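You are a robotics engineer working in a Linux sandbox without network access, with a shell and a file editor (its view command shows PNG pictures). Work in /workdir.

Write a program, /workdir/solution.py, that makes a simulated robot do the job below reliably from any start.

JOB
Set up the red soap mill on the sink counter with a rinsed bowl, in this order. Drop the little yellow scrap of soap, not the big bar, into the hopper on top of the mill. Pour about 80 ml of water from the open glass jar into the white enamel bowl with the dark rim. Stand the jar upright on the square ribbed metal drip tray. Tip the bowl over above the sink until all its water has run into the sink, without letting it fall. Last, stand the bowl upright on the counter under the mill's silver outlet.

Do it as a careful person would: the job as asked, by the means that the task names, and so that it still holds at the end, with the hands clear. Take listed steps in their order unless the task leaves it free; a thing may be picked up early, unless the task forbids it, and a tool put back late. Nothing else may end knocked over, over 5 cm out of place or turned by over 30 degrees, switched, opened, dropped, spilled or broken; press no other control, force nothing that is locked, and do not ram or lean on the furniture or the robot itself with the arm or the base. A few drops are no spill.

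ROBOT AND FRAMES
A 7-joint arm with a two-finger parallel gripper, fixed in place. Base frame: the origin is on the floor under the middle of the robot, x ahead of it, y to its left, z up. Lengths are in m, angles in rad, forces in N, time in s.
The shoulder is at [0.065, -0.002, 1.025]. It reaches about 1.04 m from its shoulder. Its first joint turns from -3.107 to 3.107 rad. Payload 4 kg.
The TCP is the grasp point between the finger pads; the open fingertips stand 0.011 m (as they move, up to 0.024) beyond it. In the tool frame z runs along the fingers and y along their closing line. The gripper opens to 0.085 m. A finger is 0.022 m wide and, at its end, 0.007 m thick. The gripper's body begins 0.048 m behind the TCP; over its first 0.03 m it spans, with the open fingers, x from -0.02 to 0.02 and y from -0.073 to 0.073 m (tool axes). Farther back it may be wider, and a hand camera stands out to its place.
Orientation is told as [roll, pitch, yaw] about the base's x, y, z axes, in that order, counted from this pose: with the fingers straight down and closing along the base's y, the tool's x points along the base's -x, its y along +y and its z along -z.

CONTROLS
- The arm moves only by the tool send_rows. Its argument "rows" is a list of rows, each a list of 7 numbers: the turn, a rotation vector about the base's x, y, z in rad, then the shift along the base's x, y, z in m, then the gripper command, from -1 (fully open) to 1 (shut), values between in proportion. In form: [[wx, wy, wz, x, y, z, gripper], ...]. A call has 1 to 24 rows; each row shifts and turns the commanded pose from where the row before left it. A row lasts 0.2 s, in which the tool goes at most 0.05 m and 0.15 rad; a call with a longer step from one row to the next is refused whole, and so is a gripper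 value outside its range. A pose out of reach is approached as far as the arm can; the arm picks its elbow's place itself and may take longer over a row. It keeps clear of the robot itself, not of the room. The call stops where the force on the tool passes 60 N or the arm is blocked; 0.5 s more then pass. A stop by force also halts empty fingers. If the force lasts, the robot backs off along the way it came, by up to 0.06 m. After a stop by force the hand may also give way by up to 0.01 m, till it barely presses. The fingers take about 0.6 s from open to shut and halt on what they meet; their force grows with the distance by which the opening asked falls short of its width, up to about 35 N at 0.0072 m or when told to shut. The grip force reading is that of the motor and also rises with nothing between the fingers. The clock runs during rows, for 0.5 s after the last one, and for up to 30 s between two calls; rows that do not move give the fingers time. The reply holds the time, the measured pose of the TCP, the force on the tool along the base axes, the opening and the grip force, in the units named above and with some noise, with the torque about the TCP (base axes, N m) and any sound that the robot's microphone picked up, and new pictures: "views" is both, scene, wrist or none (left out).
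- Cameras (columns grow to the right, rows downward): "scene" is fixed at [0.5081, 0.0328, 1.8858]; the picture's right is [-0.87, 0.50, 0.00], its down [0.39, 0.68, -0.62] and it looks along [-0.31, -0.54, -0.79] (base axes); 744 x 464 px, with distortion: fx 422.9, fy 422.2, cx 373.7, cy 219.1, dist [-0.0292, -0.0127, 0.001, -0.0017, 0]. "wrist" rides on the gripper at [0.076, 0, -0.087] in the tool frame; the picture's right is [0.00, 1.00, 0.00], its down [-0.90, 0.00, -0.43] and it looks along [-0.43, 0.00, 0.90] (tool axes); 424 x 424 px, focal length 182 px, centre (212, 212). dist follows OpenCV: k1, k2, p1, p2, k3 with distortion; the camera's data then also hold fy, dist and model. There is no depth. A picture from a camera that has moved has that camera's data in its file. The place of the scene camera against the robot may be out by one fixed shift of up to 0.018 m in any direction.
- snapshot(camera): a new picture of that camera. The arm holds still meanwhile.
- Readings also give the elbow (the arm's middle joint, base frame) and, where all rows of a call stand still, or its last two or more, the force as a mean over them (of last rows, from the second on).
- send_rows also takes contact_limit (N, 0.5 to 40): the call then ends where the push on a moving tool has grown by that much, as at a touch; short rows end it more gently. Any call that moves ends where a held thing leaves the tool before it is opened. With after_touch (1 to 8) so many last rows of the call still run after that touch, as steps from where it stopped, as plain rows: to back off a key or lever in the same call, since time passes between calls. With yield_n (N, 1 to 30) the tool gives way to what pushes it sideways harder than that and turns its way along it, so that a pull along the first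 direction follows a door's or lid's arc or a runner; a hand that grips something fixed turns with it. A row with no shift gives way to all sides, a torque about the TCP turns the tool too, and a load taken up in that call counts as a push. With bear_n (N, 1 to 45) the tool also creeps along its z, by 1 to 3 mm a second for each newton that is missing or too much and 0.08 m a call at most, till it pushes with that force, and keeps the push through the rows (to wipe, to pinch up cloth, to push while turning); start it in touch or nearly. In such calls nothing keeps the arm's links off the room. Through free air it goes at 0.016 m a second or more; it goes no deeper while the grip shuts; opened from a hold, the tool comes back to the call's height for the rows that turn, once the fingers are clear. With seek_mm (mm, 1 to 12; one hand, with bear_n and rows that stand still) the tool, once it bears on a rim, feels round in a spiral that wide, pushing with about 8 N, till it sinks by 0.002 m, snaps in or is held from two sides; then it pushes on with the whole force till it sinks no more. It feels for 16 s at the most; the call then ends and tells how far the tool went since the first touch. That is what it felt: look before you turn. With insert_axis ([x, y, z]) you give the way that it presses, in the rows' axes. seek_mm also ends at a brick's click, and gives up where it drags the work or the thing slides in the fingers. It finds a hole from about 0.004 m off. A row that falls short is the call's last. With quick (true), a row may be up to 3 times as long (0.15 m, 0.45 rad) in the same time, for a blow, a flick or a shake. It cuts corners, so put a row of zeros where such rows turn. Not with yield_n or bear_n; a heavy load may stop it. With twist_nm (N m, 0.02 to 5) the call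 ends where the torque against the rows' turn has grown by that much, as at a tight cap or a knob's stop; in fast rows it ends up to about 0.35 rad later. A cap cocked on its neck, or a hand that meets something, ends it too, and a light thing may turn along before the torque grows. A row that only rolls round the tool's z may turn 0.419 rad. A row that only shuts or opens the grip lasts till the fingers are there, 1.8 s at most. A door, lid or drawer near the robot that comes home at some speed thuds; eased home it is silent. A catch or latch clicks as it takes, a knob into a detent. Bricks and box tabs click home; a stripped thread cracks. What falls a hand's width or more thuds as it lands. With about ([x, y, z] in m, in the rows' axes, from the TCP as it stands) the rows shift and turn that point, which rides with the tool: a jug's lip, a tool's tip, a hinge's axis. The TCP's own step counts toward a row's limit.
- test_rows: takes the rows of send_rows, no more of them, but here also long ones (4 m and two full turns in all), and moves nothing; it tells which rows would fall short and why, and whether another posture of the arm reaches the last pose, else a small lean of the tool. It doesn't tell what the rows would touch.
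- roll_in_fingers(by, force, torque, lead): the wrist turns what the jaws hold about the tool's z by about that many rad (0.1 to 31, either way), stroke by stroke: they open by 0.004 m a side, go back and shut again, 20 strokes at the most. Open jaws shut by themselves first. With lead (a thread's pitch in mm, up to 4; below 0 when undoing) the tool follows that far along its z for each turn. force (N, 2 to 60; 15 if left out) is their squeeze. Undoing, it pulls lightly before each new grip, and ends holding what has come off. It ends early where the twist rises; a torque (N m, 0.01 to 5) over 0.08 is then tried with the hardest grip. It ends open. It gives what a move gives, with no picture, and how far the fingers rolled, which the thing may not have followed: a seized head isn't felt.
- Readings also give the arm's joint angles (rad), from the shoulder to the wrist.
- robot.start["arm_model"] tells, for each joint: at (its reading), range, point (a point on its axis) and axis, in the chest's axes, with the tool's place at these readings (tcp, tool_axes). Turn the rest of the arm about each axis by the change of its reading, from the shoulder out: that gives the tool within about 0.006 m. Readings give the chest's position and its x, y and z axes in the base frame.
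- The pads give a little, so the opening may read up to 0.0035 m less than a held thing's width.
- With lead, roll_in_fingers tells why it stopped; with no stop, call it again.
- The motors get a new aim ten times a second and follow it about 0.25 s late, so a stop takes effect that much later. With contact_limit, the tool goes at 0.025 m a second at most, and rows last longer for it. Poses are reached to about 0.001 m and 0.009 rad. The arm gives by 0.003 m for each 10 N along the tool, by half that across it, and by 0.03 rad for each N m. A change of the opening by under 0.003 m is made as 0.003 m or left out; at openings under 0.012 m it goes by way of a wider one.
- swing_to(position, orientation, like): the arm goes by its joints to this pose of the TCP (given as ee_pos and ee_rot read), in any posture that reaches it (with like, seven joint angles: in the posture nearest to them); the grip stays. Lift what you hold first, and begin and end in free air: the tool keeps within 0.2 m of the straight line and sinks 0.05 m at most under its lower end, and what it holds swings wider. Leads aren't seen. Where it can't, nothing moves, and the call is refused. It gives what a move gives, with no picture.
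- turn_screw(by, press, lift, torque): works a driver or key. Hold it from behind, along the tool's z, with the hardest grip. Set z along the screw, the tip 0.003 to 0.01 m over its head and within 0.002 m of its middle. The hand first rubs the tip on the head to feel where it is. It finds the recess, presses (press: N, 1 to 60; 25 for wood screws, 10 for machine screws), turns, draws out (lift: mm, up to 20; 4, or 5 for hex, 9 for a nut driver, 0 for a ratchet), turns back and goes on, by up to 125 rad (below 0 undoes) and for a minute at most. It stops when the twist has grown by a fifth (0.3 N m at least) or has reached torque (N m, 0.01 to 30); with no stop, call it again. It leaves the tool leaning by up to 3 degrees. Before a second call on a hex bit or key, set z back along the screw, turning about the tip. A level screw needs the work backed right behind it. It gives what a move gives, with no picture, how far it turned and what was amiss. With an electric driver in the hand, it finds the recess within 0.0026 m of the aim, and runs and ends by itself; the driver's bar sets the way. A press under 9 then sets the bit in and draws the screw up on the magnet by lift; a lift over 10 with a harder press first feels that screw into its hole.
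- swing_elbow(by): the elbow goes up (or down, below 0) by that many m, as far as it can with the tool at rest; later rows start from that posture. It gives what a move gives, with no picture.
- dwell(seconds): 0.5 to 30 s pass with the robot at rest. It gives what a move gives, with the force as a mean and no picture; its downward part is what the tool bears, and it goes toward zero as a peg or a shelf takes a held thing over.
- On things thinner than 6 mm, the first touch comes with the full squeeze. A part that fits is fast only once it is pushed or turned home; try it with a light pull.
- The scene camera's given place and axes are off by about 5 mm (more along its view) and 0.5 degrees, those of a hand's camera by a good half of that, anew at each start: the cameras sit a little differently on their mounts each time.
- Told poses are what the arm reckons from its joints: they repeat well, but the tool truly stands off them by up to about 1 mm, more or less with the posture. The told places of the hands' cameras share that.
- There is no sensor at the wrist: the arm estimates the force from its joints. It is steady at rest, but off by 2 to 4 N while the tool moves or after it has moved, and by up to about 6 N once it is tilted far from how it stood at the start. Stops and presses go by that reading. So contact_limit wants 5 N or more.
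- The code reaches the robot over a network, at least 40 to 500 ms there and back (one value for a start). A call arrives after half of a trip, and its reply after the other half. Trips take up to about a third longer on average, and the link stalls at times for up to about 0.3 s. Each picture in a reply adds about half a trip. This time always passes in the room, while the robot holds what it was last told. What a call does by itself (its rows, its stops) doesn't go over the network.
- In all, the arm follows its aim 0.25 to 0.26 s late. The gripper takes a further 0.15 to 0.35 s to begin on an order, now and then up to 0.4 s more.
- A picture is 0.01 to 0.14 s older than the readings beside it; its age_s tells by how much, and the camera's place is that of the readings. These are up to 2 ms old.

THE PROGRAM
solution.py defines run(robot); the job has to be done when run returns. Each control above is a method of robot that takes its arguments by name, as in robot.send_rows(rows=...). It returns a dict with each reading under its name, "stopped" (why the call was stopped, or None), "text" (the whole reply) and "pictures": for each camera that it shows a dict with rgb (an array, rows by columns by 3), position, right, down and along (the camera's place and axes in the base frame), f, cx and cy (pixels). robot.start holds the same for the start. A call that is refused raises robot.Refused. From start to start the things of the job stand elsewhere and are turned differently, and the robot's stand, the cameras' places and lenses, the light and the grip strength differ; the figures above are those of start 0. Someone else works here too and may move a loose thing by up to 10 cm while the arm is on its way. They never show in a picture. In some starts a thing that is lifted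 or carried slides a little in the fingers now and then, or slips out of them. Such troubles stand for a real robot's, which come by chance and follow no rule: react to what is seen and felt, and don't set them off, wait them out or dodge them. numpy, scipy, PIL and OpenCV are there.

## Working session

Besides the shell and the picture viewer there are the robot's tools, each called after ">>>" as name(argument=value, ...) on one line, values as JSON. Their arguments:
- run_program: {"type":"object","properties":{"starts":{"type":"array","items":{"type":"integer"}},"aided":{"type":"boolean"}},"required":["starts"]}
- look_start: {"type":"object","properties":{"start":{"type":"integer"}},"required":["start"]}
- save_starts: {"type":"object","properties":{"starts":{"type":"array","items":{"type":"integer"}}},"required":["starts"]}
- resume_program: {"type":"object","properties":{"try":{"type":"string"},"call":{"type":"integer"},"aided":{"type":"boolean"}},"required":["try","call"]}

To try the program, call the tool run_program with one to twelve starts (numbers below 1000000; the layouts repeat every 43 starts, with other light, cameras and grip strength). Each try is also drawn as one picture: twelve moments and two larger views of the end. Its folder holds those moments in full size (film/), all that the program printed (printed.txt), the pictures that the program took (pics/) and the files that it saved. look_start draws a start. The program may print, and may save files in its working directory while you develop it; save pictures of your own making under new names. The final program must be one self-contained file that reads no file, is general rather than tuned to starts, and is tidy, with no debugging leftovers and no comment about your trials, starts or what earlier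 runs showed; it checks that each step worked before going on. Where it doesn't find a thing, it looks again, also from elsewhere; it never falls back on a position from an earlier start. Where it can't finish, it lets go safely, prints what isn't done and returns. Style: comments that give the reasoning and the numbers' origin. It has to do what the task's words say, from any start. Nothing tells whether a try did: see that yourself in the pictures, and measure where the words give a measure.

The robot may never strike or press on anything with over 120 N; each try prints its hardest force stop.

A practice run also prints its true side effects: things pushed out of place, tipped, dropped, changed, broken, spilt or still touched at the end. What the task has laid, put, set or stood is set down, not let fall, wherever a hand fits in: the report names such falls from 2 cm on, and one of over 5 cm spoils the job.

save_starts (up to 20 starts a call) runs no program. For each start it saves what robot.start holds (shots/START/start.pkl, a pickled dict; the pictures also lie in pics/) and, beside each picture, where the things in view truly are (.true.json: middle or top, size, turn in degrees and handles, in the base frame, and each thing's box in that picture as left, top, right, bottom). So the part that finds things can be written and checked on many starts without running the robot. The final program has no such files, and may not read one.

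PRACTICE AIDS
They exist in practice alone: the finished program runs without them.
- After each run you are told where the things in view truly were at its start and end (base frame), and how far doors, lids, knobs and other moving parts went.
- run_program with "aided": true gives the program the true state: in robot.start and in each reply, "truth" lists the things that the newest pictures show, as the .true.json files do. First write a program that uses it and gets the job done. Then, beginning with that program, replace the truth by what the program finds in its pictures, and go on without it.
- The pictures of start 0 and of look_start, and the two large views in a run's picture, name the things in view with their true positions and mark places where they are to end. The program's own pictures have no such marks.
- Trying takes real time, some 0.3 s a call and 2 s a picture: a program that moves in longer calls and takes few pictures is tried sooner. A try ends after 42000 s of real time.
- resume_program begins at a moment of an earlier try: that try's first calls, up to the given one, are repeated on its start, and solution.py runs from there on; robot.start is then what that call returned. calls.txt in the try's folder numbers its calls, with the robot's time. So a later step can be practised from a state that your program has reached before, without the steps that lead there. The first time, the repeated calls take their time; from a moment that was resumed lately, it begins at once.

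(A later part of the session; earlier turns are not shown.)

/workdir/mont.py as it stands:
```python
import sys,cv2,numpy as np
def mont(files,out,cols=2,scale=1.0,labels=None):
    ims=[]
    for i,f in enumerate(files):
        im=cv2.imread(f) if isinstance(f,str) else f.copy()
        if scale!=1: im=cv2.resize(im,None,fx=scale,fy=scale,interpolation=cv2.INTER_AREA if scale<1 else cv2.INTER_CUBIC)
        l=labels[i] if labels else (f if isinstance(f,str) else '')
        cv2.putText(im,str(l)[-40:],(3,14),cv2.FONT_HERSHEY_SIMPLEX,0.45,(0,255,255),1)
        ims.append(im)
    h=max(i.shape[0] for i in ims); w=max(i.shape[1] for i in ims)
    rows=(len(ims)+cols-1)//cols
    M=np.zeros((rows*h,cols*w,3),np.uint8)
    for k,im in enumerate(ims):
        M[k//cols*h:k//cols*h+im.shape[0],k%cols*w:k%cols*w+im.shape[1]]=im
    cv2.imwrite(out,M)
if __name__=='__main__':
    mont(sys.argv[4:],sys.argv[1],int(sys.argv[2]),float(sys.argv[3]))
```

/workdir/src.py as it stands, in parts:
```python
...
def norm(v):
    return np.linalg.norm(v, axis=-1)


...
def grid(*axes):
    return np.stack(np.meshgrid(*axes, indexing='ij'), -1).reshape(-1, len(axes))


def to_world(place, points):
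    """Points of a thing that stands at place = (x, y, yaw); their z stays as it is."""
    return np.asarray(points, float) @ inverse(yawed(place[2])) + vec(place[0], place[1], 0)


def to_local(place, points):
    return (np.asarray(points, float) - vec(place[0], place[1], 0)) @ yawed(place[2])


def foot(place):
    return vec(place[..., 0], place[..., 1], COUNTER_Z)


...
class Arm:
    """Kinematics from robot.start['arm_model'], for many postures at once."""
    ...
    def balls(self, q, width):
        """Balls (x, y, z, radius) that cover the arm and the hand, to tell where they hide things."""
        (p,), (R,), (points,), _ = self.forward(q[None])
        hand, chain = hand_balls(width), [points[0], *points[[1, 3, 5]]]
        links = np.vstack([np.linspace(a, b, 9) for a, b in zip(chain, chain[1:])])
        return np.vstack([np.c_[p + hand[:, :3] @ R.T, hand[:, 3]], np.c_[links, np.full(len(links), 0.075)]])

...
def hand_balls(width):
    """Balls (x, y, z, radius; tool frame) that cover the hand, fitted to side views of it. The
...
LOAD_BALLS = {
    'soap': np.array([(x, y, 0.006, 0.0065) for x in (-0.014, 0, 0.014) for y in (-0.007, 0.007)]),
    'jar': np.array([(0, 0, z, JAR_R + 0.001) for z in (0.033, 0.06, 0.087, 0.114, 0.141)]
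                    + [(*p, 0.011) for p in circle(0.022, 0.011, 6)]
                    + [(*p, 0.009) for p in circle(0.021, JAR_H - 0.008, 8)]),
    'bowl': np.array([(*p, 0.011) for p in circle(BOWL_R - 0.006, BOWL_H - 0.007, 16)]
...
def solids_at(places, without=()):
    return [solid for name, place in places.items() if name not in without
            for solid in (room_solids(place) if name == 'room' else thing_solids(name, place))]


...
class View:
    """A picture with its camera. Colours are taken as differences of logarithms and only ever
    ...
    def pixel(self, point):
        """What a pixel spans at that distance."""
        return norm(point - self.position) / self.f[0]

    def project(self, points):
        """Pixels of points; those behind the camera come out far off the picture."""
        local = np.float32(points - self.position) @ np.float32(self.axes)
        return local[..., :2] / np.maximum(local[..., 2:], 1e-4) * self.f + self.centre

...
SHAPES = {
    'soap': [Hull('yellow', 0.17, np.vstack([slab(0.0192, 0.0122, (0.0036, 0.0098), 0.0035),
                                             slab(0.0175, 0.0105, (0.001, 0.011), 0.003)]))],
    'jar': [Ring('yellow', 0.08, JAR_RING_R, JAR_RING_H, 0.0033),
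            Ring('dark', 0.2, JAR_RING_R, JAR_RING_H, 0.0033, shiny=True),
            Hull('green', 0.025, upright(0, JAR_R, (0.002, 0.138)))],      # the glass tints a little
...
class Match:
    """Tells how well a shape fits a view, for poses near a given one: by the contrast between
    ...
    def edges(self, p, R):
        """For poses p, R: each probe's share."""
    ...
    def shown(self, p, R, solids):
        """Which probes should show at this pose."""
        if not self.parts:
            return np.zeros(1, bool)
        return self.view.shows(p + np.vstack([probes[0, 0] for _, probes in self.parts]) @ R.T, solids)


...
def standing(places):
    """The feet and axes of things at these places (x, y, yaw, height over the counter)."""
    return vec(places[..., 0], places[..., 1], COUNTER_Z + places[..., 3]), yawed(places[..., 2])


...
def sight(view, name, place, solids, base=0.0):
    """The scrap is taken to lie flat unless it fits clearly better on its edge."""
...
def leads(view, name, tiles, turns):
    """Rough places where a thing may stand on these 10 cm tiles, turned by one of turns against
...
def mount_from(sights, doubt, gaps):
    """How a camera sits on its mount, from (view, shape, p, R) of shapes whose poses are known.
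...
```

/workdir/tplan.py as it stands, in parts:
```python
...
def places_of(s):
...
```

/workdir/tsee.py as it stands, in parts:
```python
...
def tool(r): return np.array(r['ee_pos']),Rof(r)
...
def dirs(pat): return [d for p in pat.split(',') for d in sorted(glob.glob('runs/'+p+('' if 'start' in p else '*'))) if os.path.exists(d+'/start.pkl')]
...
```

View /workdir/v/b.png

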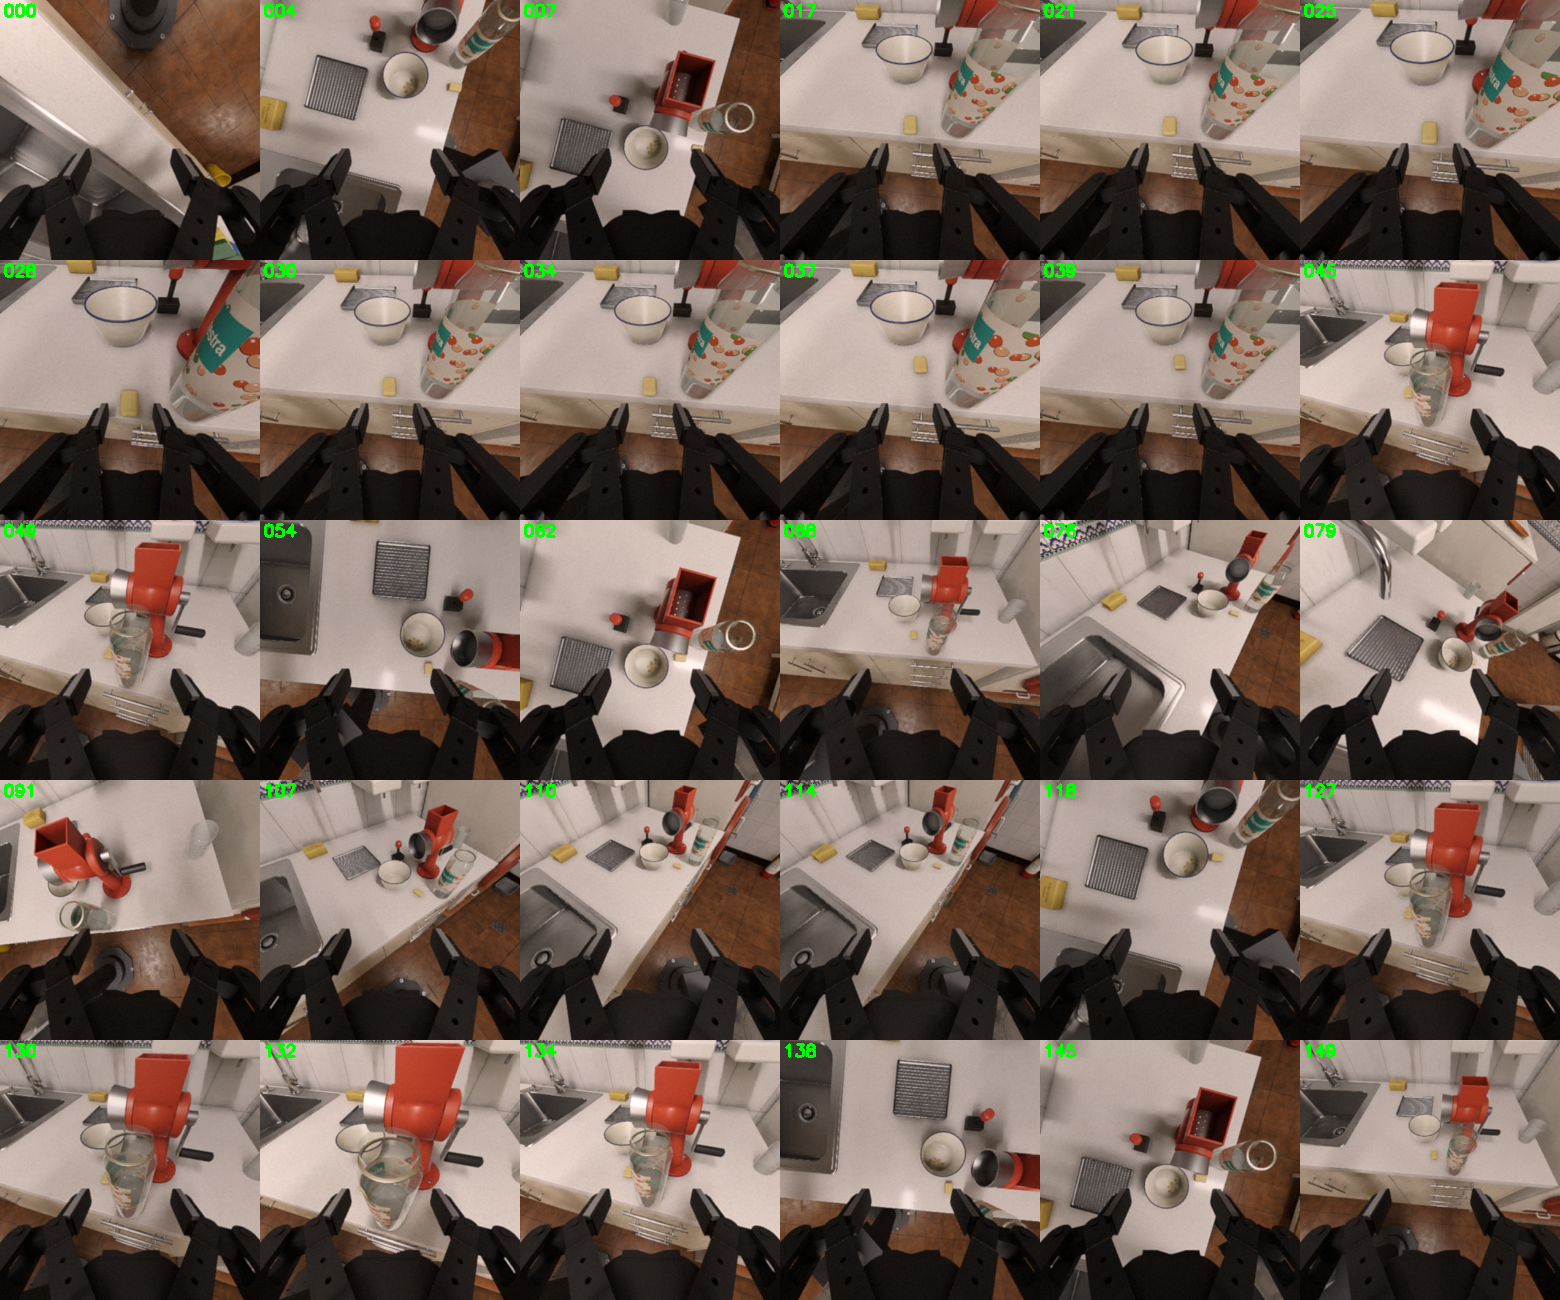

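```bash
cd /workdir; head -12 runs/035_start155/calls.txt; cat runs/035_start155/pics/054_wrist.json; echo; cat treplay.py; sed -n 1,40p tplan.py
```

```text
1 5.2 s swing_to
2 8.1 s swing_to
3 8.3 s snapshot
4 13.2 s swing_to
5 13.4 s snapshot
6 13.8 s snapshot
7 17.5 s send_rows
8 21.1 s swing_to
9 24.0 s swing_to
10 26.9 s swing_to
11 28.8 s swing_to
12 30.7 s swing_to
{"position": [0.2365, -0.5001, 1.2744], "right": [-0.6443, -0.7648, 0.0058], "down": [-0.7645, 0.6442, 0.0242], "along": [-0.0223, 0.0112, -0.9997], "f": 181.7, "cx": 212.0, "cy": 212.0, "age_s": 0.127}
from tsee import *
import sys
from multiprocessing import Pool
class Rb:
    def snapshot(s,camera): return {'pictures':{camera:s.pics[camera]}}
def one(d):
    R=Run(d); r=Rb(); r.start=R.st; m=S.Motion(r); e=S.Eyes(r,m); e.calibrate_wrist(R.st['pictures']['wrist']); e.find_room(R.st['pictures'])
    wanted=list(S.THINGS); P=dict(R.base); out=[]; errs={}; hs={}; held=None; t0=time.process_time()
    for i,v in enumerate(R.V):
        if v['cam']!='wrist': continue
        m.note(v['reading']); r.pics={'wrist':v}; tr=list(v['truth'])
        if i+1<len(R.V) and R.V[i+1]['cam']=='scene': r.pics['scene']=R.V[i+1]; tr+=R.V[i+1]['truth']
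        Q,t=true_places(tr,{}); P.update(Q)
        if v['held']: e.places.pop(v['held'],None)
        elif held in('jar','bowl'): e.note(held,v['places'][held],0.003)
        elif held and 'hopper' in v['who']: wanted.remove('soap')
        held=v['held']
        if 'check_hold' in v['who']:
            h=e.in_hand(e.view('wrist'),held,*v['hold']); x=t.get(NAMES[held])
            if h is None: out.append('%d %s NOT IN HAND %.2f'%(i,held,e.last))
            elif x:
                c=m.p+m.R@(h[0]+h[1][:,2]*{'soap':0.006,'jar':0.0865,'bowl':0.0305}[held]); tl=np.degrees(np.arccos(min(1,(m.R@h[1])[2,2])))
                hs.setdefault(held,[]).append((e.last,S.norm(c-x['centre'])*1000,abs(tl-x['tilt'])))
        elif 'look>' in v['who'] or 'still' in v['who']:
            B=np.zeros((0,4)); before=dict(e.places)
            if held: L=S.LOAD_BALLS[held]; B=np.c_[m.p+(v['hold'][0]+L[:,:3]@v['hold'][1].T)@m.R.T,L[:,3]]
            e.look(list(r.pics),[n for n in wanted if n!=held],B)
            for n in wanted+['mill']:
                if n==held: continue
                if n not in e.places:
                    if i>0: out.append('%d %s missing'%(i,n))
                    continue
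                d_=S.norm(e.places[n][:2]-P[n][:2])*1000
                if i>0: errs.setdefault(n,[]).append(d_)
                if n in before and i>2 and S.norm(before[n][:2]-e.places[n][:2])>0.005: out.append('%d %s moved %.0f err %.0f'%(i,n,1000*S.norm(before[n][:2]-e.places[n][:2]),d_))
                if n=='soap' and 'pick>look' in v['who']: errs.setdefault('syaw',[]).append(abs(np.degrees(S.wrap(2*(e.places[n][2]-P[n][2]))/2)))
    return '%s %.0fs '%(d[5:],time.process_time()-t0)+' '.join('%s %.1f'%(k,max(x)) for k,x in errs.items())+' | '+' '.join('%s s%.2f %.1fmm %.1fd'%(k,np.min(x,0)[0],*np.max(x,0)[1:]) for k,x in hs.items())+' | '+'; '.join(out)
if __name__=='__main__':
    with Pool(2) as p:
        for o in p.imap(one,dirs(sys.argv[1])): print(o,flush=True)
import sys,time,pickle,numpy as np
import src as S, lay
np.set_printoptions(precision=2,suppress=True,linewidth=170)
def places_of(s):
    t=lay.truth(s)
    if 'soap end' not in t: t={**lay.truth(s+43 if s+43<60 else s),**t}
    o,F,yaw=lay.frame(t); a=np.radians(yaw)
    pl=lambda p,y:np.array([p[0],p[1],y])
    P=dict(room=pl(o+F@[-0.72,-0.15,0],a),mill=pl(o,a),pusher=pl(o+F@[-0.03,0.14,0],a))
    for k,n in (('soap','soap end'),('jar','glass jar'),('bowl','enamel bowl'),('tray','drip tray')):
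        if n in t: P[k]=pl(lay.P(t[n]),np.radians(t[n]['yaw']))
    if s==28: P['soap']=np.array([0.153,-0.742,np.radians(-98)])
    return P
def one(s,which):
    st=pickle.load(open(f'shots/{s}/start.pkl','rb')); arm=S.Arm(st); P=places_of(s); out='%2d'%s; yaw=P['room'][2]
    D=lambda a:int(round(np.degrees(S.wrap(a-yaw))))
    if 's' in which and 'soap' in P:
        t=time.time()
        try:
            w=S.soap_grips(arm,P); n=len(w); w=w.best(1); out+=' soap n%3d c%.1f p%3d o%d'%(n,w.cost[0],np.degrees(w.pitch[0]),w.opening[0]*1000)
            d=S.soap_drops(S.Ways.one(hold_p=w.hold_p[0],hold_R=w.hold_R[0]),arm,P,w.size[0]).best(1); out+=' drop c%.1f az%3d p%2d'%(d.cost[0],np.degrees(d.azimuth[0]),np.degrees(d.pitch[0]))
        except S.Failed as e:
            out+=' SOAP FAIL '
            try: n,sp,_=S.clearing(arm,P,S.soap_grips,['jar','bowl']); out+=' clear %s %s'%(n,S.to_local(P['mill'],sp)[:2]); P[n]=sp
            except S.Failed: out+=' NO CLEARING'
        out+=' %.0fs |'%(time.time()-t)
    P.pop('soap',None)
    if 'j' in which:
        t=time.time()
        try:
            w=S.jar_ways(arm,P); n=len(w); w=w.best(1); out+=' jar n%3d c%4.1f az%4d h%.2f pour%4d/%+d tray%4d zmax%.2f'%(n,w.cost[0],D(w.azimuth[0]),w.height[0],D(w.toward[0]),w.side[0],D(w.facing[0]),w.route_p[0,3:,2].max())
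        except S.Failed as e:
            out+=' JAR FAIL '
            try: n,sp,_=S.clearing(arm,P,S.jar_ways,['jar','bowl']); out+=' clear %s %s'%(n,S.to_local(P['mill'],sp)[:2]); P[n]=sp
            except S.Failed: out+=' NO CLEARING'
        out+=' %.0fs |'%(time.time()-t)
    P['jar']=P['tray']
    if 'b' in which:
        t=time.time()
        try:
```

```bash
cd /workdir && cat parts/a_head.py | sed -n 1,60p; sed -n 85,215p parts/b_model.py
```

```text
"""Set up the soap mill with a rinsed bowl.

The steps: soap scrap into the hopper, about 80 ml from the jar into the bowl, jar onto the drip
tray, bowl emptied over the sink, bowl under the mill's outlet.

Things are found by matching their known shapes against the pictures. Every move is first played
through on a model of the arm among the things found, for many ways of gripping and carrying at
once, and the way with the most room is taken. All poses are in the base frame, in m and rad.
"""
import cv2
import numpy as np
from scipy.ndimage import gaussian_filter1d
from scipy.spatial.transform import Rotation, Slerp

# Sizes of the things, measured in calibrated close-up pictures. Heights count from a thing's foot.
COUNTER_Z = 0.91
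SOAP_SIZE = np.array([0.040, 0.026, 0.012])
JAR_R, JAR_H = 0.032, 0.173
JAR_RING_R, JAR_RING_H = 0.0252, 0.16       # the tan thread ring under the mouth
JAR_LIP_R = 0.026
WATER_R = 0.027                             # the water's surface in the jar
BOWL_R, BOWL_H, BOWL_FOOT_R = 0.060, 0.060, 0.042   # BOWL_R, BOWL_H: middle of the dark rim
BOWL_FLARE = np.radians(17)                 # the wall's lean
TRAY_HALF, TRAY_H, TRAY_FLOOR = 0.085, 0.012, 0.004
HOPPER_HALF = np.array([0.029, 0.022])      # the opening; its long side lies along the drum
HOPPER_Z = 1.128
OUTLET_X = -0.088                           # just before the outlet's mouth, from the hopper
SINK_HALF = 0.2695                          # across the steel rim
MILL_AT = np.array([0.72, 0.15, 0])         # the hopper in the room's frame (see room_solids)

# The hand (from the robot's description).
OPEN = 0.085
TOOL_DOWN = np.diag([-1.0, 1.0, -1.0])      # the tool's axes at orientation [0, 0, 0]
CAMERA_AT = np.array([0.076, 0.0, -0.087])
CAMERA_DIP = np.arcsin(0.43)                # it looks this much toward the fingers

UP = np.array([0.0, 0.0, 1.0])
# The scrap's own axes when it lies flat and when, as it may after a fall, it stands on its long edge.
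FLAT, ON_EDGE = np.eye(3), np.array([[1, 0, 0], [0, 0, -1], [0, 1, 0]])


class Failed(Exception):
    """A step can't be done."""


class Blocked(Failed):
    """No way leaves the arm enough room."""


class Cramped(Blocked):
    """There is no grip on a thing where it stands."""


# ---------------------------------------------------------------------------------- geometry
# All of these work on single values and on arrays of them.

def vec(x, y, z):
    return np.stack(np.broadcast_arrays(x, y, z), -1).astype(float)


        return np.vstack([np.c_[p + hand[:, :3] @ R.T, hand[:, 3]], np.c_[links, np.full(len(links), 0.075)]])

    def limit_room(self, q):
        """Room to the joints' ends. Joints 1, 3, 5 and 7 count half: they run fastest when the
        arm strays from the plan. A nearly straight elbow counts as an end."""
        room = np.minimum(q - self.low, self.high - q) * [0.5, 1, 0.5, 1, 0.5, 1, 0.5]
        return np.minimum(room.min(1), q[:, 3] - 0.3)


def hand_balls(width):
    """Balls (x, y, z, radius; tool frame) that cover the hand, fitted to side views of it. The
    first PAD_BALLS are the finger pads."""
    half, tip = width / 2, fingertip(width)
    finger = [(0.006, half + 0.004, tip - 0.005, 0.0055), (-0.006, half + 0.004, tip - 0.005, 0.0055),
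              (0.004, half + 0.006, tip - 0.018, 0.008), (-0.004, half + 0.006, tip - 0.018, 0.008),
              (0, half + 0.009, tip - 0.032, 0.013),
              (0.007, half + 0.017, tip - 0.047, 0.015), (-0.007, half + 0.017, tip - 0.047, 0.015),
              (0, 0.036 + 0.5 * half, tip - 0.07, 0.018),               # outer links
              (0, 0.05 + 0.18 * half, tip - 0.092, 0.018),
              (0, 0.016, -0.072, 0.025),                                # palm
              (-0.048, 0.01, -0.11, 0.026),                             # plug on the back
              (0.075, 0.033, -0.153, 0.022)]                            # sensor bar on the wrist
    middle = [(0.081, 0, -0.099, 0.031), (0.07, 0, -0.145, 0.028),      # camera, sensor bar
              (0, 0, -0.095, 0.042), (0, 0, -0.13, 0.047), (0, 0, -0.17, 0.048),
              (0, 0, -0.21, 0.046), (0, 0, -0.25, 0.05)]
    return np.array([(x, side * y, z, r) for x, y, z, r in finger for side in (1, -1)] + middle)


PAD_BALLS = 10
# Balls along the arm: share of the way from elbow to wrist (below 0: back to the shoulder), radius.
LINK_BALLS = np.array([(-0.5, 0.065), (-0.25, 0.065), (0, 0.08), (0.25, 0.062), (0.5, 0.055),
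                       (0.75, 0.058), (1, 0.072)])
# Balls that fill the things when they are carried, from their foot.
LOAD_BALLS = {
    'soap': np.array([(x, y, 0.006, 0.0065) for x in (-0.014, 0, 0.014) for y in (-0.007, 0.007)]),
    'jar': np.array([(0, 0, z, JAR_R + 0.001) for z in (0.033, 0.06, 0.087, 0.114, 0.141)]
                    + [(*p, 0.011) for p in circle(0.022, 0.011, 6)]
                    + [(*p, 0.009) for p in circle(0.021, JAR_H - 0.008, 8)]),
    'bowl': np.array([(*p, 0.011) for p in circle(BOWL_R - 0.006, BOWL_H - 0.007, 16)]
                     + [(*p, 0.018) for p in circle(BOWL_FOOT_R - 0.012, 0.018, 8)]),
}


# ---------------------------------------------------------------------------------- the room

class Solid:
    """A box (three half sizes) or a cylinder (radius, half length) to keep clear of."""

    def __init__(self, name, centre, axes, half):
        self.name = name
        self.centre, self.axes, self.half = (np.float32(a) for a in (centre, axes, half))
        self.span = np.abs(axes) @ (half if len(half) == 3 else [half[0], *half])

    def distance(self, points):
        local = np.abs((points - self.centre) @ self.axes)
        if len(self.half) == 2:
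            local = np.stack([np.hypot(local[..., 0], local[..., 1]), local[..., 2]], -1)
        beyond = local - self.half
        return norm(np.maximum(beyond, 0)) + np.minimum(beyond.max(-1), 0)


def box(name, place, x, y, z):
    low, high = np.array([x, y, z]).T
    return Solid(name, to_world(place, (low + high) / 2), yawed(place[2]), (high - low) / 2)


def rod(name, place, a, b, radius):
    a, b = to_world(place, [a, b])
    axes = np.linalg.svd([b - a])[2][::-1].T
    return Solid(name, (a + b) / 2, axes, [radius, norm(b - a) / 2])


def stand_solids():
    """The robot's own camera mast and pedestal, in the base frame."""
    base = (0, 0, 0)
    return [rod('mast', base, (-0.06, 0.165, 0.7), (-0.06, 0.165, 1.6), 0.04),
            box('mast', base, (-0.09, 0.06), (0.11, 0.23), (1.5, 1.65)),
            rod('pedestal', base, (0.06, 0, 0.7), (0.06, 0, 1.09), 0.07)]


def room_solids(room):
    """What is built in round the sink. The room's frame starts on the counter's front edge
    before the middle of the sink, with x to the right and y toward the wall."""
    arch = [(0, 0.55, 0.9), (0, 0.55, 1.18), (0, 0.51, 1.245), (0, 0.445, 1.262), (0, 0.385, 1.24),
            (0, 0.352, 1.185), (0, 0.35, 1.11)]
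    return [box('counter', room, (-2, 2), (-0.005, 1), (0, COUNTER_Z)),
            box('drawers', room, (-2, 2), (-0.05, 1), (0, 0.85)),
            box('wall', room, (-2, 2), (0.61, 1), (0, 3)),
            box('cupboard', room, (-2, 2), (0.22, 1), (1.6, 3)),
            box('ledge', room, (-0.3, 0.6), (0.48, 1), (0, 0.95)),          # soap bar, plug
            box('kettle', room, (-2, -0.3), (0.04, 1), (0, 1.15)),
            box('cup', room, (0.895, 2), (0.04, 1), (0, 0.99)),
            box('washer', room, (1.1, 2), (-0.1, 1), (0, 1.25)),
            box('dispensers', room, (0.655, 1.0), (0.405, 1), (1.09, 1.36)),
            rod('filter', room, (0.48, 0.57, 1.175), (0.48, 0.57, 1.6), 0.055),
            rod('spout', room, (0.48, 0.383, 1.143), (0.48, 0.383, 1.205), 0.009),
            rod('spout', room, (0.48, 0.38, 1.197), (0.48, 0.53, 1.197), 0.011),
            box('spout', room, (0.465, 0.545), (0.435, 0.465), (1.195, 1.24)),
            box('tap', room, (-0.03, 0.085), (0.52, 0.6), (0, 1.07))
            ] + [rod('tap', room, a, b, 0.018) for a, b in zip(arch, arch[1:])]


def thing_solids(name, place):
    z = COUNTER_Z
    if name == 'unseen':    # where the things not yet found may stand; place is the room's
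        return [box(name, place, (0.25, 1.0), (0.02, 0.6), (z, z + JAR_H + 0.005))]
    if name == 'mill':
        return [rod(name, place, (-0.093, 0, 1.054), (0.055, 0, 1.054), 0.038),     # outlet, drum
                box(name, place, (-0.032, 0.032), (-0.025, 0.025), (1.06, HOPPER_Z)),
                rod(name, place, (0.024, 0, z), (0.012, 0, 1.03), 0.022),           # column
                rod(name, place, (0.022, 0, z), (0.022, 0, z + 0.012), 0.05),       # foot
                box(name, place, (0.05, 0.072), (-0.012, 0.012), (0.968, 1.068)),   # crank
                rod(name, place, (0.06, 0, 0.98), (0.132, 0, 0.98), 0.011)]
    if name == 'pusher':
        return [box(name, place, (-0.027, 0.027), (-0.02, 0.02), (z, z + 0.028)),
                rod(name, place, (0, 0, z), (0, 0, z + 0.083), 0.014)]
    if name == 'tray':
        return [box(name, place, (-TRAY_HALF, TRAY_HALF), (-TRAY_HALF, TRAY_HALF), (z, z + TRAY_H))]
    if name == 'soap':
        return [box(name, place, (-0.02, 0.02), (-0.013, 0.013), (z, z + SOAP_SIZE[2]))]
    if name == 'jar':
        return [rod(name, place, (0, 0, z), (0, 0, z + JAR_H), JAR_R)]
    return [rod(name, place, (0, 0, z), (0, 0, z + 0.03), 0.052),                   # bowl
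            rod(name, place, (0, 0, z + 0.03), (0, 0, z + BOWL_H + 0.002), BOWL_R + 0.002)]


def solids_at(places, without=()):
    return [solid for name, place in places.items() if name not in without
            for solid in (room_solids(place) if name == 'room' else thing_solids(name, place))]
```

```bash
cd /workdir && export OMP_NUM_THREADS=1 OPENBLAS_NUM_THREADS=1 && cat > clean.py <<'E'
"""views from the pictures of runs made with the clean file (hand pose from the wrist camera)"""
import glob,json,numpy as np,cv2,src as S,tplan
np.set_printoptions(precision=3,suppress=True,linewidth=170)
CAM=np.array([[0,1,0],[-np.cos(S.CAMERA_DIP),0,-0.43],[-0.43,0,np.cos(S.CAMERA_DIP)]]).T
def load(f):
    c={k:(np.array(v) if isinstance(v,list) else v) for k,v in json.load(open(f)).items()}; c['rgb']=cv2.imread(f[:-4]+'png')[...,::-1]; return c
def hand(c,width=S.OPEN):
    R=np.array([c['right'],c['down'],c['along']]).T@CAM.T; p=c['position']-R@S.CAMERA_AT; h=S.hand_balls(width)
    return p,R,np.c_[p+h[:,:3]@R.T,h[:,3]]
def mount(run):
    F=sorted(glob.glob(run+'/pics/*_wrist.json'))[:3]; C=[load(f) for f in F]
    return S.mount_from([(S.View(c,[]),S.SHAPES['pads'],*hand(c)[:2]) for c in C],(0.0025,0.003),(6,3,1.5))
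E
cat > t155.py <<'E'
from clean import *
run='runs/035_start155'; P=tplan.places_of(155%43); m=mount(run); print(m,P['bowl'],S.to_local(P['room'],S.foot(P['bowl'])))
P['soap']=np.array([0.12,-0.555,0]); solids=[s for s in S.solids_at(P,['bowl']) if s.name not in('counter','drawers','tray')]
room=P['room']; tiles=S.to_world(room,S.grid(np.arange(0.3,1,0.1),np.arange(0.05,0.4,0.1),[0]))+room[2]*S.UP
for f in sorted(glob.glob(run+'/pics/*_wrist.json'))[1:48]:
    c=load(f); v=S.View(c,hand(c)[2],m); p,R=S.standing(np.r_[P['bowl'],0])
    sh=S.Match(v,S.SHAPES['bowl'],p,R,2).shown(p,R,solids).mean(); s=S.sight(v,'bowl',P['bowl'],solids)
    L=S.leads(v,'bowl',tiles,[0]); ss=[S.sight(v,'bowl',l,solids) for l in L]; b=max(ss,key=lambda s:s.score,default=None)
    print(f[-14:-11],'px %.2f shown %.2f | at truth score %.2f err %.1f off %.1f | lead %s'%(v.pixel(p)*1000,sh,s.score,s.error*1000,1000*S.norm(s.place[:2]-P['bowl'][:2]), b and '%.2f off %.0f'%(b.score,1000*S.norm(b.place[:2]-P['bowl'][:2]))))
E
python3 t155.py
```

```text
[-0.001  0.     0.003  0.    -0.    -0.   ] [ 0.206 -0.588 -1.065] [0.59  0.181 0.91 ]
004 px 2.14 shown 1.00 | at truth score 0.36 err 2.3 off 1.0 | lead 0.36 off 1
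007 px 2.02 shown 0.79 | at truth score 0.20 err 3.1 off 1.4 | lead 0.20 off 1
017 px 1.81 shown 1.00 | at truth score 0.64 err 5.7 off 1.5 | lead 0.64 off 2
021 px 1.80 shown 1.00 | at truth score 0.64 err 5.7 off 1.9 | lead 0.64 off 2
025 px 1.65 shown 1.00 | at truth score 0.73 err 5.7 off 1.3 | lead 0.73 off 1
028 px 1.49 shown 1.00 | at truth score 0.81 err 5.7 off 1.6 | lead 0.81 off 2
030 px 1.81 shown 1.00 | at truth score 0.65 err 5.7 off 2.0 | lead 0.65 off 2
034 px 1.80 shown 1.00 | at truth score 0.64 err 5.7 off 2.0 | lead 0.64 off 2
037 px 1.64 shown 1.00 | at truth score 0.75 err 5.7 off 1.9 | lead 0.74 off 1
039 px 1.80 shown 1.00 | at truth score 0.63 err 4.2 off 1.6 | lead 0.63 off 2
045 px 2.18 shown 0.50 | at truth score 0.21 err 4.2 off 2.5 | lead 0.21 off 2
049 px 2.16 shown 0.50 | at truth score 0.20 err 4.2 off 2.3 | lead 0.19 off 3
054 px 2.06 shown 1.00 | at truth score 0.27 err 1.7 off 1.0 | lead 0.27 off 1
062 px 2.02 shown 0.79 | at truth score 0.23 err 2.3 off 1.6 | lead 0.23 off 2
068 px 2.74 shown 0.85 | at truth score 0.14 err 3.1 off 3.5 | lead 0.14 off 3
076 px 3.00 shown 1.00 | at truth score 0.03 err 25.7 off 26.7 | lead 0.03 off 27
079 px 2.37 shown 1.00 | at truth score 0.06 err 2.3 off 3.2 | lead 0.06 off 193
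091 px 2.60 shown 0.38 | at truth score 0.10 err 5.7 off 3.3 | lead 0.12 off 212
107 px 2.60 shown 1.00 | at truth score 0.15 err 3.1 off 1.9 | lead 0.15 off 2
110 px 3.05 shown 1.00 | at truth score 0.04 err 19.0 off 20.2 | lead 0.04 off 20
114 px 3.05 shown 1.00 | at truth score 0.05 err 19.0 off 19.3 | lead 0.05 off 20
118 px 2.15 shown 1.00 | at truth score 0.39 err 2.3 off 1.0 | lead 0.39 off 1
127 px 2.17 shown 0.48 | at truth score 0.20 err 4.2 off 2.4 | lead 0.19 off 2
130 px 2.02 shown 0.46 | at truth score 0.20 err 4.2 off 1.9 | lead 0.20 off 2
132 px 1.88 shown 0.38 | at truth score 0.19 err 4.2 off 1.6 | lead 0.19 off 2
134 px 2.16 shown 0.50 | at truth score 0.21 err 4.2 off 2.1 | lead 0.21 off 2
138 px 2.06 shown 1.00 | at truth score 0.28 err 1.7 off 1.3 | lead 0.27 off 2
145 px 2.01 shown 0.79 | at truth score 0.22 err 3.1 off 1.6 | lead 0.22 off 2
149 px 2.74 shown 0.85 | at truth score 0.13 err 3.1 off 3.4 | lead 0.13 off 3
156 px 3.00 shown 1.00 | at truth score 0.03 err 25.7 off 26.5 | lead 0.05 off 277
159 px 2.36 shown 1.00 | at truth score 0.06 err 2.3 off 3.3 | lead 0.07 off 192
168 px 2.59 shown 0.38 | at truth score 0.12 err 7.7 off 3.8 | lead 0.13 off 212
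182 px 2.60 shown 1.00 | at truth score 0.14 err 3.1 off 0.7 | lead 0.14 off 1
185 px 3.05 shown 1.00 | at truth score 0.04 err 19.0 off 20.5 | lead 0.04 off 20
189 px 3.05 shown 1.00 | at truth score 0.05 err 14.1 off 11.5 | lead 0.05 off 12
193 px 2.15 shown 1.00 | at truth score 0.40 err 2.3 off 0.7 | lead 0.39 off 1
203 px 2.16 shown 0.48 | at truth score 0.18 err 4.2 off 2.3 | lead 0.18 off 2
206 px 2.02 shown 0.44 | at truth score 0.20 err 4.2 off 1.6 | lead 0.20 off 2
208 px 1.88 shown 0.38 | at truth score 0.18 err 4.2 off 1.3 | lead 0.19 off 1
210 px 1.73 shown 0.27 | at truth score 0.16 err 5.7 off 1.7 | lead 0.17 off 2
215 px 1.83 shown 0.48 | at truth score 0.27 err 3.1 off 1.4 | lead 0.27 off 2
220 px 1.78 shown 0.00 | at truth score 0.00 err 25.7 off 2.3 | lead 0.06 off 173
221 px 1.78 shown 0.00 | at truth score 0.00 err 25.7 off 2.3 | lead 0.06 off 174
227 px 1.87 shown 0.27 | at truth score 0.37 err 4.2 off 1.7 | lead 0.39 off 2
231 px 1.49 shown 0.83 | at truth score 0.88 err 3.1 off 1.1 | lead 0.88 off 1
235 px 1.49 shown 0.85 | at truth score 0.89 err 3.1 off 1.1 | lead 0.89 off 1
239 px 1.34 shown 0.88 | at truth score 0.92 err 3.1 off 0.8 | lead 0.92 off 1
```

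```bash
cd /workdir && export OMP_NUM_THREADS=1 OPENBLAS_NUM_THREADS=1 && cat > t155b.py <<'E'
from clean import *
out=[]
for n,ks in((155,(4,7,54,79,45,107)),(149,None),(154,None),(195,None)):
    run='runs/035_start%d'%n; P=tplan.places_of(n%43); m=mount(run); F=sorted(glob.glob(run+'/pics/*_wrist.json'))
    F=[run+'/pics/%03d_wrist.json'%k for k in ks] if ks else F[1:3]
    for f in F:
        c=load(f); v=S.View(c,[],m); p=S.foot(P['bowl'])+0.06*S.UP; x,y=v.project(p); r=45
        M=np.array([[100/r,0,100-x*100/r],[0,100/r,100-y*100/r]]); im=cv2.warpAffine(cv2.imread(f[:-4]+'png'),M,(200,200),flags=cv2.INTER_NEAREST)
        mt=S.Match(v,S.SHAPES['bowl'],S.foot(P['bowl']),np.eye(3),1.6); s=S.sight(v,'bowl',P['bowl'],[]); pp,R=S.standing(np.r_[s.place,0]); e=mt.edges(pp[None],R[None])[0]
        cv2.putText(im,'%d/%s %.2f %.2f'%(n,f[-14:-11],e[:48].mean(),e[48:].mean()),(3,16),0,0.5,(0,255,0),1); out.append(im)
cv2.imwrite('v/b.png',np.vstack([np.hstack(out[i:i+6]) for i in (0,6)]))
E
python3 t155b.py; ls runs | sed 's/_start.*//' | uniq -c; cat tsee.py
```

```text
      1 004
      1 005
      1 006
      4 007
      1 008
      1 009
      4 010
     10 011
      3 012
      1 013
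      6 014
      6 015
     12 016
      1 017
      2 018
      6 019
      1 020
      1 021
     12 022
      1 023
      1 024
      4 025
      4 026
      5 027
     12 028
      1 029
      1 030
      3 031
      4 032
      1 033
      6 034
     12 035
"""offline data for the perception"""
import glob,pickle,re,os,time,numpy as np,cv2
import src as S
from lib import Rof
from mont import mont
np.set_printoptions(precision=4,suppress=True,linewidth=170)
NAMES={'soap':'soap end','jar':'glass jar','bowl':'enamel bowl','tray':'drip tray'}
def tool(r): return np.array(r['ee_pos']),Rof(r)
def true_places(truth,base):
    P={k:v for k,v in base.items() if k in('room','mill','pusher','tray')}; t={x['name']:x for x in truth or []}
    for k,n in NAMES.items():
        if n in t:
            p=t[n].get('centre',t[n].get('top')); P[k]=S.vec(p[0],p[1],np.radians(t[n]['yaw'])*(k in('soap','tray')))
    return P,t
def oldcal(st):
    from cal import fit,SEG
    return fit(st['pictures']['wrist']['rgb'].mean(2),SEG[[0,1]])[0]
class Run:
    def __init__(s,d):
        from tplan import places_of
        s.d=d; s.st=pickle.load(open(d+'/start.pkl','rb')); s.arm=S.Arm(s.st); s.n=int(re.findall(r'start(\d+)',d)[0]); s.base=places_of(s.n%43)
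        s.V=[pickle.load(open(f,'rb')) for f in sorted(glob.glob(d+'/v*.pkl'))]; s.mount=S.mount_from([(S.View(v,[]),S.SHAPES['pads'],*tool(r)) for v,r in [(s.st['pictures']['wrist'],s.st)]+[(v,v['reading']) for v in s.V[:4] if v['cam']=='wrist']],(0.0025,0.003),(6,3,1.5)); s.smount=None
    def scene_mount(s):
        if s.smount is None:
            P,t=true_places(s.V[0]['truth']+s.V[1]['truth']+s.V[2]['truth'],s.base); s.smount=np.zeros(6); w=s.view(3)
            s.smount=S.mount_from([(w,S.SHAPES[n],*S.standing(np.r_[P[n],0])) for n in P],(0.012,0.008),(8,4,2,1.5))
        return s.smount
    def view(s,i,load=True):
        v=s.V[i]; r=v['reading']
        B=s.arm.balls(np.array(r['joint angles']),r['width'])
        if load and v['held']:
            p,R=tool(r); L=S.LOAD_BALLS[v['held']]; B=np.vstack([B,np.c_[p+(v['hold'][0]+L[:,:3]@v['hold'][1].T)@R.T,L[:,3]]])
        return S.View(v,B,s.mount if v['cam']=='wrist' else s.scene_mount())
def dirs(pat): return [d for p in pat.split(',') for d in sorted(glob.glob('runs/'+p+('' if 'start' in p else '*'))) if os.path.exists(d+'/start.pkl')]
def runs(pat): return [Run(d) for d in dirs(pat)]
def draw(view,rgb,match,p,R,k=2):
    im=cv2.resize(np.ascontiguousarray(rgb[...,::-1]),None,fx=k,fy=k,interpolation=cv2.INTER_CUBIC); e=match.edges(p[None],R[None])[0]; i=0
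    for part,pr in match.parts:
        for j in range(pr.shape[2]):
            for sd in range(pr.shape[1]):
                uv=(view.project(p+(pr[0,sd,j]+pr[1,sd,j])/2@R.T)+0.5)*k
                if np.abs(uv).max()<3000: cv2.circle(im,tuple(np.int32(uv)),1,(0,255,0) if e[i]>0.4 else (255,0,255),-1)
            i+=1
    return im
```

View /workdir/v/b.png

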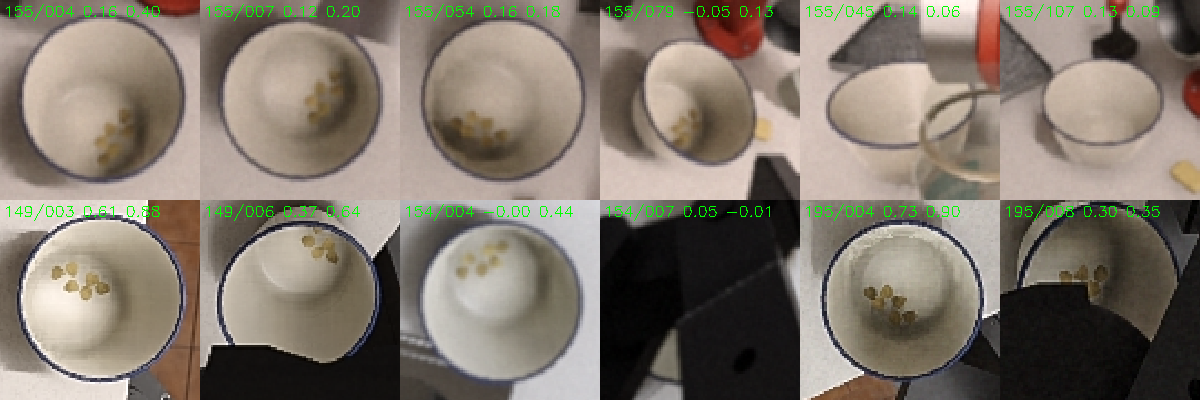

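```bash
cd /workdir && ls runs/*/start.pkl | sed 's/runs.//; s/_start.*//' | uniq -c; cat tsearch.py; cat trep.py; cat build.py; cat ed.py; cat dev_log.py
```

```text
      1 008
      1 009
      4 010
     10 011
      3 012
      1 013
      6 014
      6 015
     12 016
      1 017
      2 018
      6 019
     12 022
      1 023
      1 024
      4 025
      4 026
      5 027
      6 034
from tsee import *
import sys
from multiprocessing import Pool
def one(d):
    R=Run(d); out=[]; P={}
    for i,v in enumerate(R.V):
        Q,t=true_places(v['truth'],R.base); P.update(Q)
        if i<3:
            for j in range(4): P={**true_places(R.V[j]['truth'],R.base)[0],**P}
        if 'check_hold' in v['who'] and 'pick' not in v['who']: continue
        w=R.view(i); stand={k:p for k,p in P.items() if k!=v['held'] and not(k=='soap' and not v['who'].startswith(('find','drop')) or k=='soap' and 'hopper' in v['who'])}
        for n in stand:
            if n=='room': continue
            if n in NAMES and NAMES[n] not in t and v['cam']=='wrist': continue
            solids=[s for k,p in stand.items() if k!=n for s in (S.room_solids(p) if k=='room' else S.thing_solids(k,p)) if s.name not in('counter','drawers')]
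            base=0.004 if n=='jar' and S.norm(P['jar'][:2]-P['tray'][:2])<0.05 else 0
            s=S.Sighting(w,n,P[n]+[0.002,-0.002,0.03],solids,base); e=s.place-P[n]; row=dict(d=d,i=i,cam=v['cam'],n=n,shown=s.shown,score=s.score,px=s.error,err=S.norm(e[:2]),yaw=e[2],who=v['who'])
            if i%3==0 or i<4:
                tiles=S.to_world(P['room'],S.grid(np.arange(0.3,1,0.1),np.arange(0.05,0.5,0.1),[0]))+[0,0,P['room'][2]]
                yaws=P['room'][2]+{'soap':np.radians([0,45,90,135])}.get(n,np.zeros(1)); t0=time.time()
                f=S.search(w,n,tiles,yaws,solids); row['t']=time.time()-t0
                if f: row.update(fs=f.score,fe=S.norm(f.place[:2]-P[n][:2]))
                far=tiles[np.abs(S.to_local(P['room'],tiles*[1,1,0])-S.to_local(P['room'],S.foot(P[n])))[:,:2].max(1)>0.065]
                g=S.search(w,n,far,yaws,solids)
                if g and S.norm(g.place[:2]-P[n][:2])>0.015: row.update(false=g.score,fp=g.place,fshown=g.shown)
            out.append(row)
    return out
if __name__=='__main__':
    with Pool(2) as p: rows=sum(p.map(one,dirs(sys.argv[1]),1),[])
    pickle.dump(rows,open('rows.pkl','wb'))
import pickle,numpy as np
np.set_printoptions(precision=2,suppress=True,linewidth=170)
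rows=pickle.load(open('rows.pkl','rb'))
for n in ('mill','tray','bowl','jar','soap','pusher'):
  for cam in ('wrist','scene'):
    A=[r for r in rows if r['n']==n and r['cam']==cam]; x=[r for r in A if r['shown']>0.6]
    sc=np.array([r['score'] for r in x]); er=np.array([r['err'] for r in x])*1000; f=np.array([r['false'] for r in A if 'false' in r]); y=[r for r in x if 'fs' in r]
    print(n,cam,len(x),'score',np.percentile(sc,[0,2,10,50]),'err',np.percentile(er,[50,90,98,100]).round(1),'false',np.percentile(f,[50,90,98,100]),'missed %d/%d'%(sum(r['fe']>0.012 for r in y),len(y)),'t %.2f'%np.mean([r['t'] for r in y]))
    print('    worst',[(r['d'][9:].replace('start',''),r['i'],round(r['score'],2),round(r['err']*1000)) for r in sorted(x,key=lambda r:r['score'])[:3]+sorted(x,key=lambda r:-r['err'])[:2]],'F',[(r['d'][9:].replace('start',''),r['i']) for r in sorted([r for r in A if 'false' in r],key=lambda r:-r['false'])[:3]])
import glob,sys
src=''.join(open(f).read() for f in sorted(glob.glob('/workdir/parts/*.py'))).rstrip()+'\n'
open('/workdir/src.py','w').write(src)
tail=''.join(open('/workdir/'+f).read() for f in sys.argv[1:])
open('/workdir/solution.py','w').write(src+('\n\n'+tail if tail else ''))
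def edit(f,*pairs):
    s=open(f).read()
    for a,b in pairs:
        assert s.count(a)==1,(f,a,s.count(a)); s=s.replace(a,b)
    open(f,'w').write(s)
def between(f,a,b,new):
    s=open(f).read(); assert s.count(a)==1,(f,a,s.count(a)); i=s.index(a); j=s.index(b,i+1) if b else len(s); open(f,'w').write(s[:i]+new+s[j:])
# ---- development only: logging of calls and pictures
import pickle as _pk, time as _time, sys as _sys, traceback as _tb
np.set_printoptions(precision=4, suppress=True, linewidth=170)
class _Tap:
    def __init__(s, robot):
        s.r=robot; s.start=robot.start; s.Refused=robot.Refused; s.last=robot.start; s.n=0; s.k=0; s.job=None; s.log=[]
        _pk.dump(dict(robot.start), open('start.pkl','wb'))
    def __getattr__(s, name):
        f=getattr(s.r,name)
        def call(**kw):
            s.n+=1; who='>'.join(x.name for x in _tb.extract_stack()[:-1] if x.filename.endswith('solution.py') and x.name not in('run','_run'))
            try: r=f(**kw)
            except s.r.Refused as e: print('  REFUSED',s.n,name,who[-30:],e,np.round(s.last['joint angles'],2),np.round(kw.get('like',0),2)); raise
            if 'ee_pos' in r:
                s.last=r; s.log.append((s.n,name,who,kw,{k:v for k,v in r.items() if k!='pictures'}))
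                if r.get('stopped'): print('  STOP',s.n,who,r['stopped'],r['force'])
                if 'sound' in r.get('text','').lower() or 'heard' in r.get('text','').lower(): print('  TEXT',s.n,who,[l for l in r['text'].split('\n') if 'sound' in l.lower() or 'heard' in l.lower()])
            for cam,p in r.get('pictures',{}).items():
                j=s.job; d=dict(p); d.update(cam=cam,who=who,call=s.n,truth=r.get('truth'),reading={k:s.last.get(k) for k in('ee_pos','ee_rot','width','joint angles','t')},
                    places=dict(j.places),mounts=dict(j.eyes.mounts),errors=dict(j.eyes.errors),wanted=list(j.wanted),held=j.held,hold=(j.hold_p,j.hold_R))
                _pk.dump(d,open('v%03d.pkl'%s.k,'wb')); s.k+=1
            return r
        return call
_run=run; _init=Job.__init__
def _job_init(self,robot):
    robot.job=self; self.places={}; self.held=self.hold_p=self.hold_R=None; _init(self,robot)
Job.__init__=_job_init
def run(robot):
    tap=_Tap(robot); t=_time.process_time()
    try: _run(tap)
    finally:
        _pk.dump(tap.log,open('log.pkl','wb')); print('calls',tap.n,'pictures',tap.k,'t',tap.last['t'],'cpu %.0f'%(_time.process_time()-t))
```

```bash
cd /workdir && export OMP_NUM_THREADS=1 OPENBLAS_NUM_THREADS=1 && cp -r parts parts_bak_035 && cat > tring.py <<'E'
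"""true and false scores of bowl and jar for several contrast steps; the program's later places stand for the truth"""
from tsee import *
import sys
from multiprocessing import Pool
BASE={n:[p.step for p in S.SHAPES[n]] for n in('bowl','jar')}
K=(1,0.5,0.3)
def one(d):
    st=pickle.load(open(d+'/start.pkl','rb')); arm=S.Arm(st); V=[pickle.load(open(f,'rb')) for f in sorted(glob.glob(d+'/v*.pkl'))]; out=[]
    if not V or 'mounts' not in V[0]: return out
    idx=[i for i,v in enumerate(V[:-2]) if 'look>' in v['who'] and 'approach' not in v['who']]; idx=idx[:3]+idx[3::3]
    for i in idx:
        v=V[i]; nx=V[i+2]; r=v['reading']; B=arm.balls(np.array(r['joint angles']),r['width']); P=dict(nx['places'])
        if v['cam'] not in nx['mounts']: continue
        if v['held']:
            p,R=tool(r); L=S.LOAD_BALLS[v['held']]; B=np.vstack([B,np.c_[p+(v['hold'][0]+L[:,:3]@v['hold'][1].T)@R.T,L[:,3]]])
        w=S.View(v,B,nx['mounts'][v['cam']]); room=P['room']
        tiles=S.to_world(room,S.grid(np.arange(0.3,1,0.1),np.arange(0.05,0.4,0.1),[0]))+room[2]*S.UP
        for n in('bowl','jar'):
            if n not in P or n==v['held'] or (i>3 and (n not in v['places'] or S.norm(v['places'][n][:2]-P[n][:2])>0.005)): continue
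            solids=[s for s in S.solids_at(P,[n]) if s.name not in('counter','drawers','tray')]
            base=0.004*('tray' in P and S.norm(P[n][:2]-P['tray'][:2])<0.085); p,R=S.standing(np.r_[P[n],base])
            row=dict(d=d,i=i,cam=v['cam'],n=n,px=w.pixel(p),el=(w.position-p)[2]/S.norm(w.position-p),shown=S.Match(w,S.SHAPES[n],p,R,2).shown(p,R,solids).mean(),t=[],f=[])
            far=tiles[np.abs(S.to_local(room,tiles*[1,1,0])-S.to_local(room,S.foot(P[n])))[:,:2].max(1)>0.06]
            for k in K:
                for part,s0 in zip(S.SHAPES[n],BASE[n]): part.step=s0*(k if isinstance(part,S.Ring) else 1)
                s=S.sight(w,n,P[n]+[0.002,-0.002,0],solids,base); row['t'].append((s.score,s.error,S.norm(s.place[:2]-P[n][:2])))
                F=[g for l in S.leads(w,n,far,[0]) for g in [S.sight(w,n,l,solids)] if S.norm(g.place[:2]-P[n][:2])>0.02]
                g=max(F,key=lambda g:g.score,default=None); row['f'].append((g.score,g.error,*S.to_local(room,S.foot(g.place))[:2],S.norm(g.place[:2]-P[n][:2])) if g else (0,1,0,0,1))
            out.append(row)
    return out
if __name__=='__main__':
    with Pool(2) as p: rows=sum(p.map(one,dirs(sys.argv[1]),1),[])
    pickle.dump(rows,open('ring.pkl','wb')); print(len(rows))
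E
time python3 tring.py 015,016,019,022,025,026,027,034
```

```text
Still running in the background as job /tmp/bash_jobs.1000/78c52e5059a9 (pid 14859).
```

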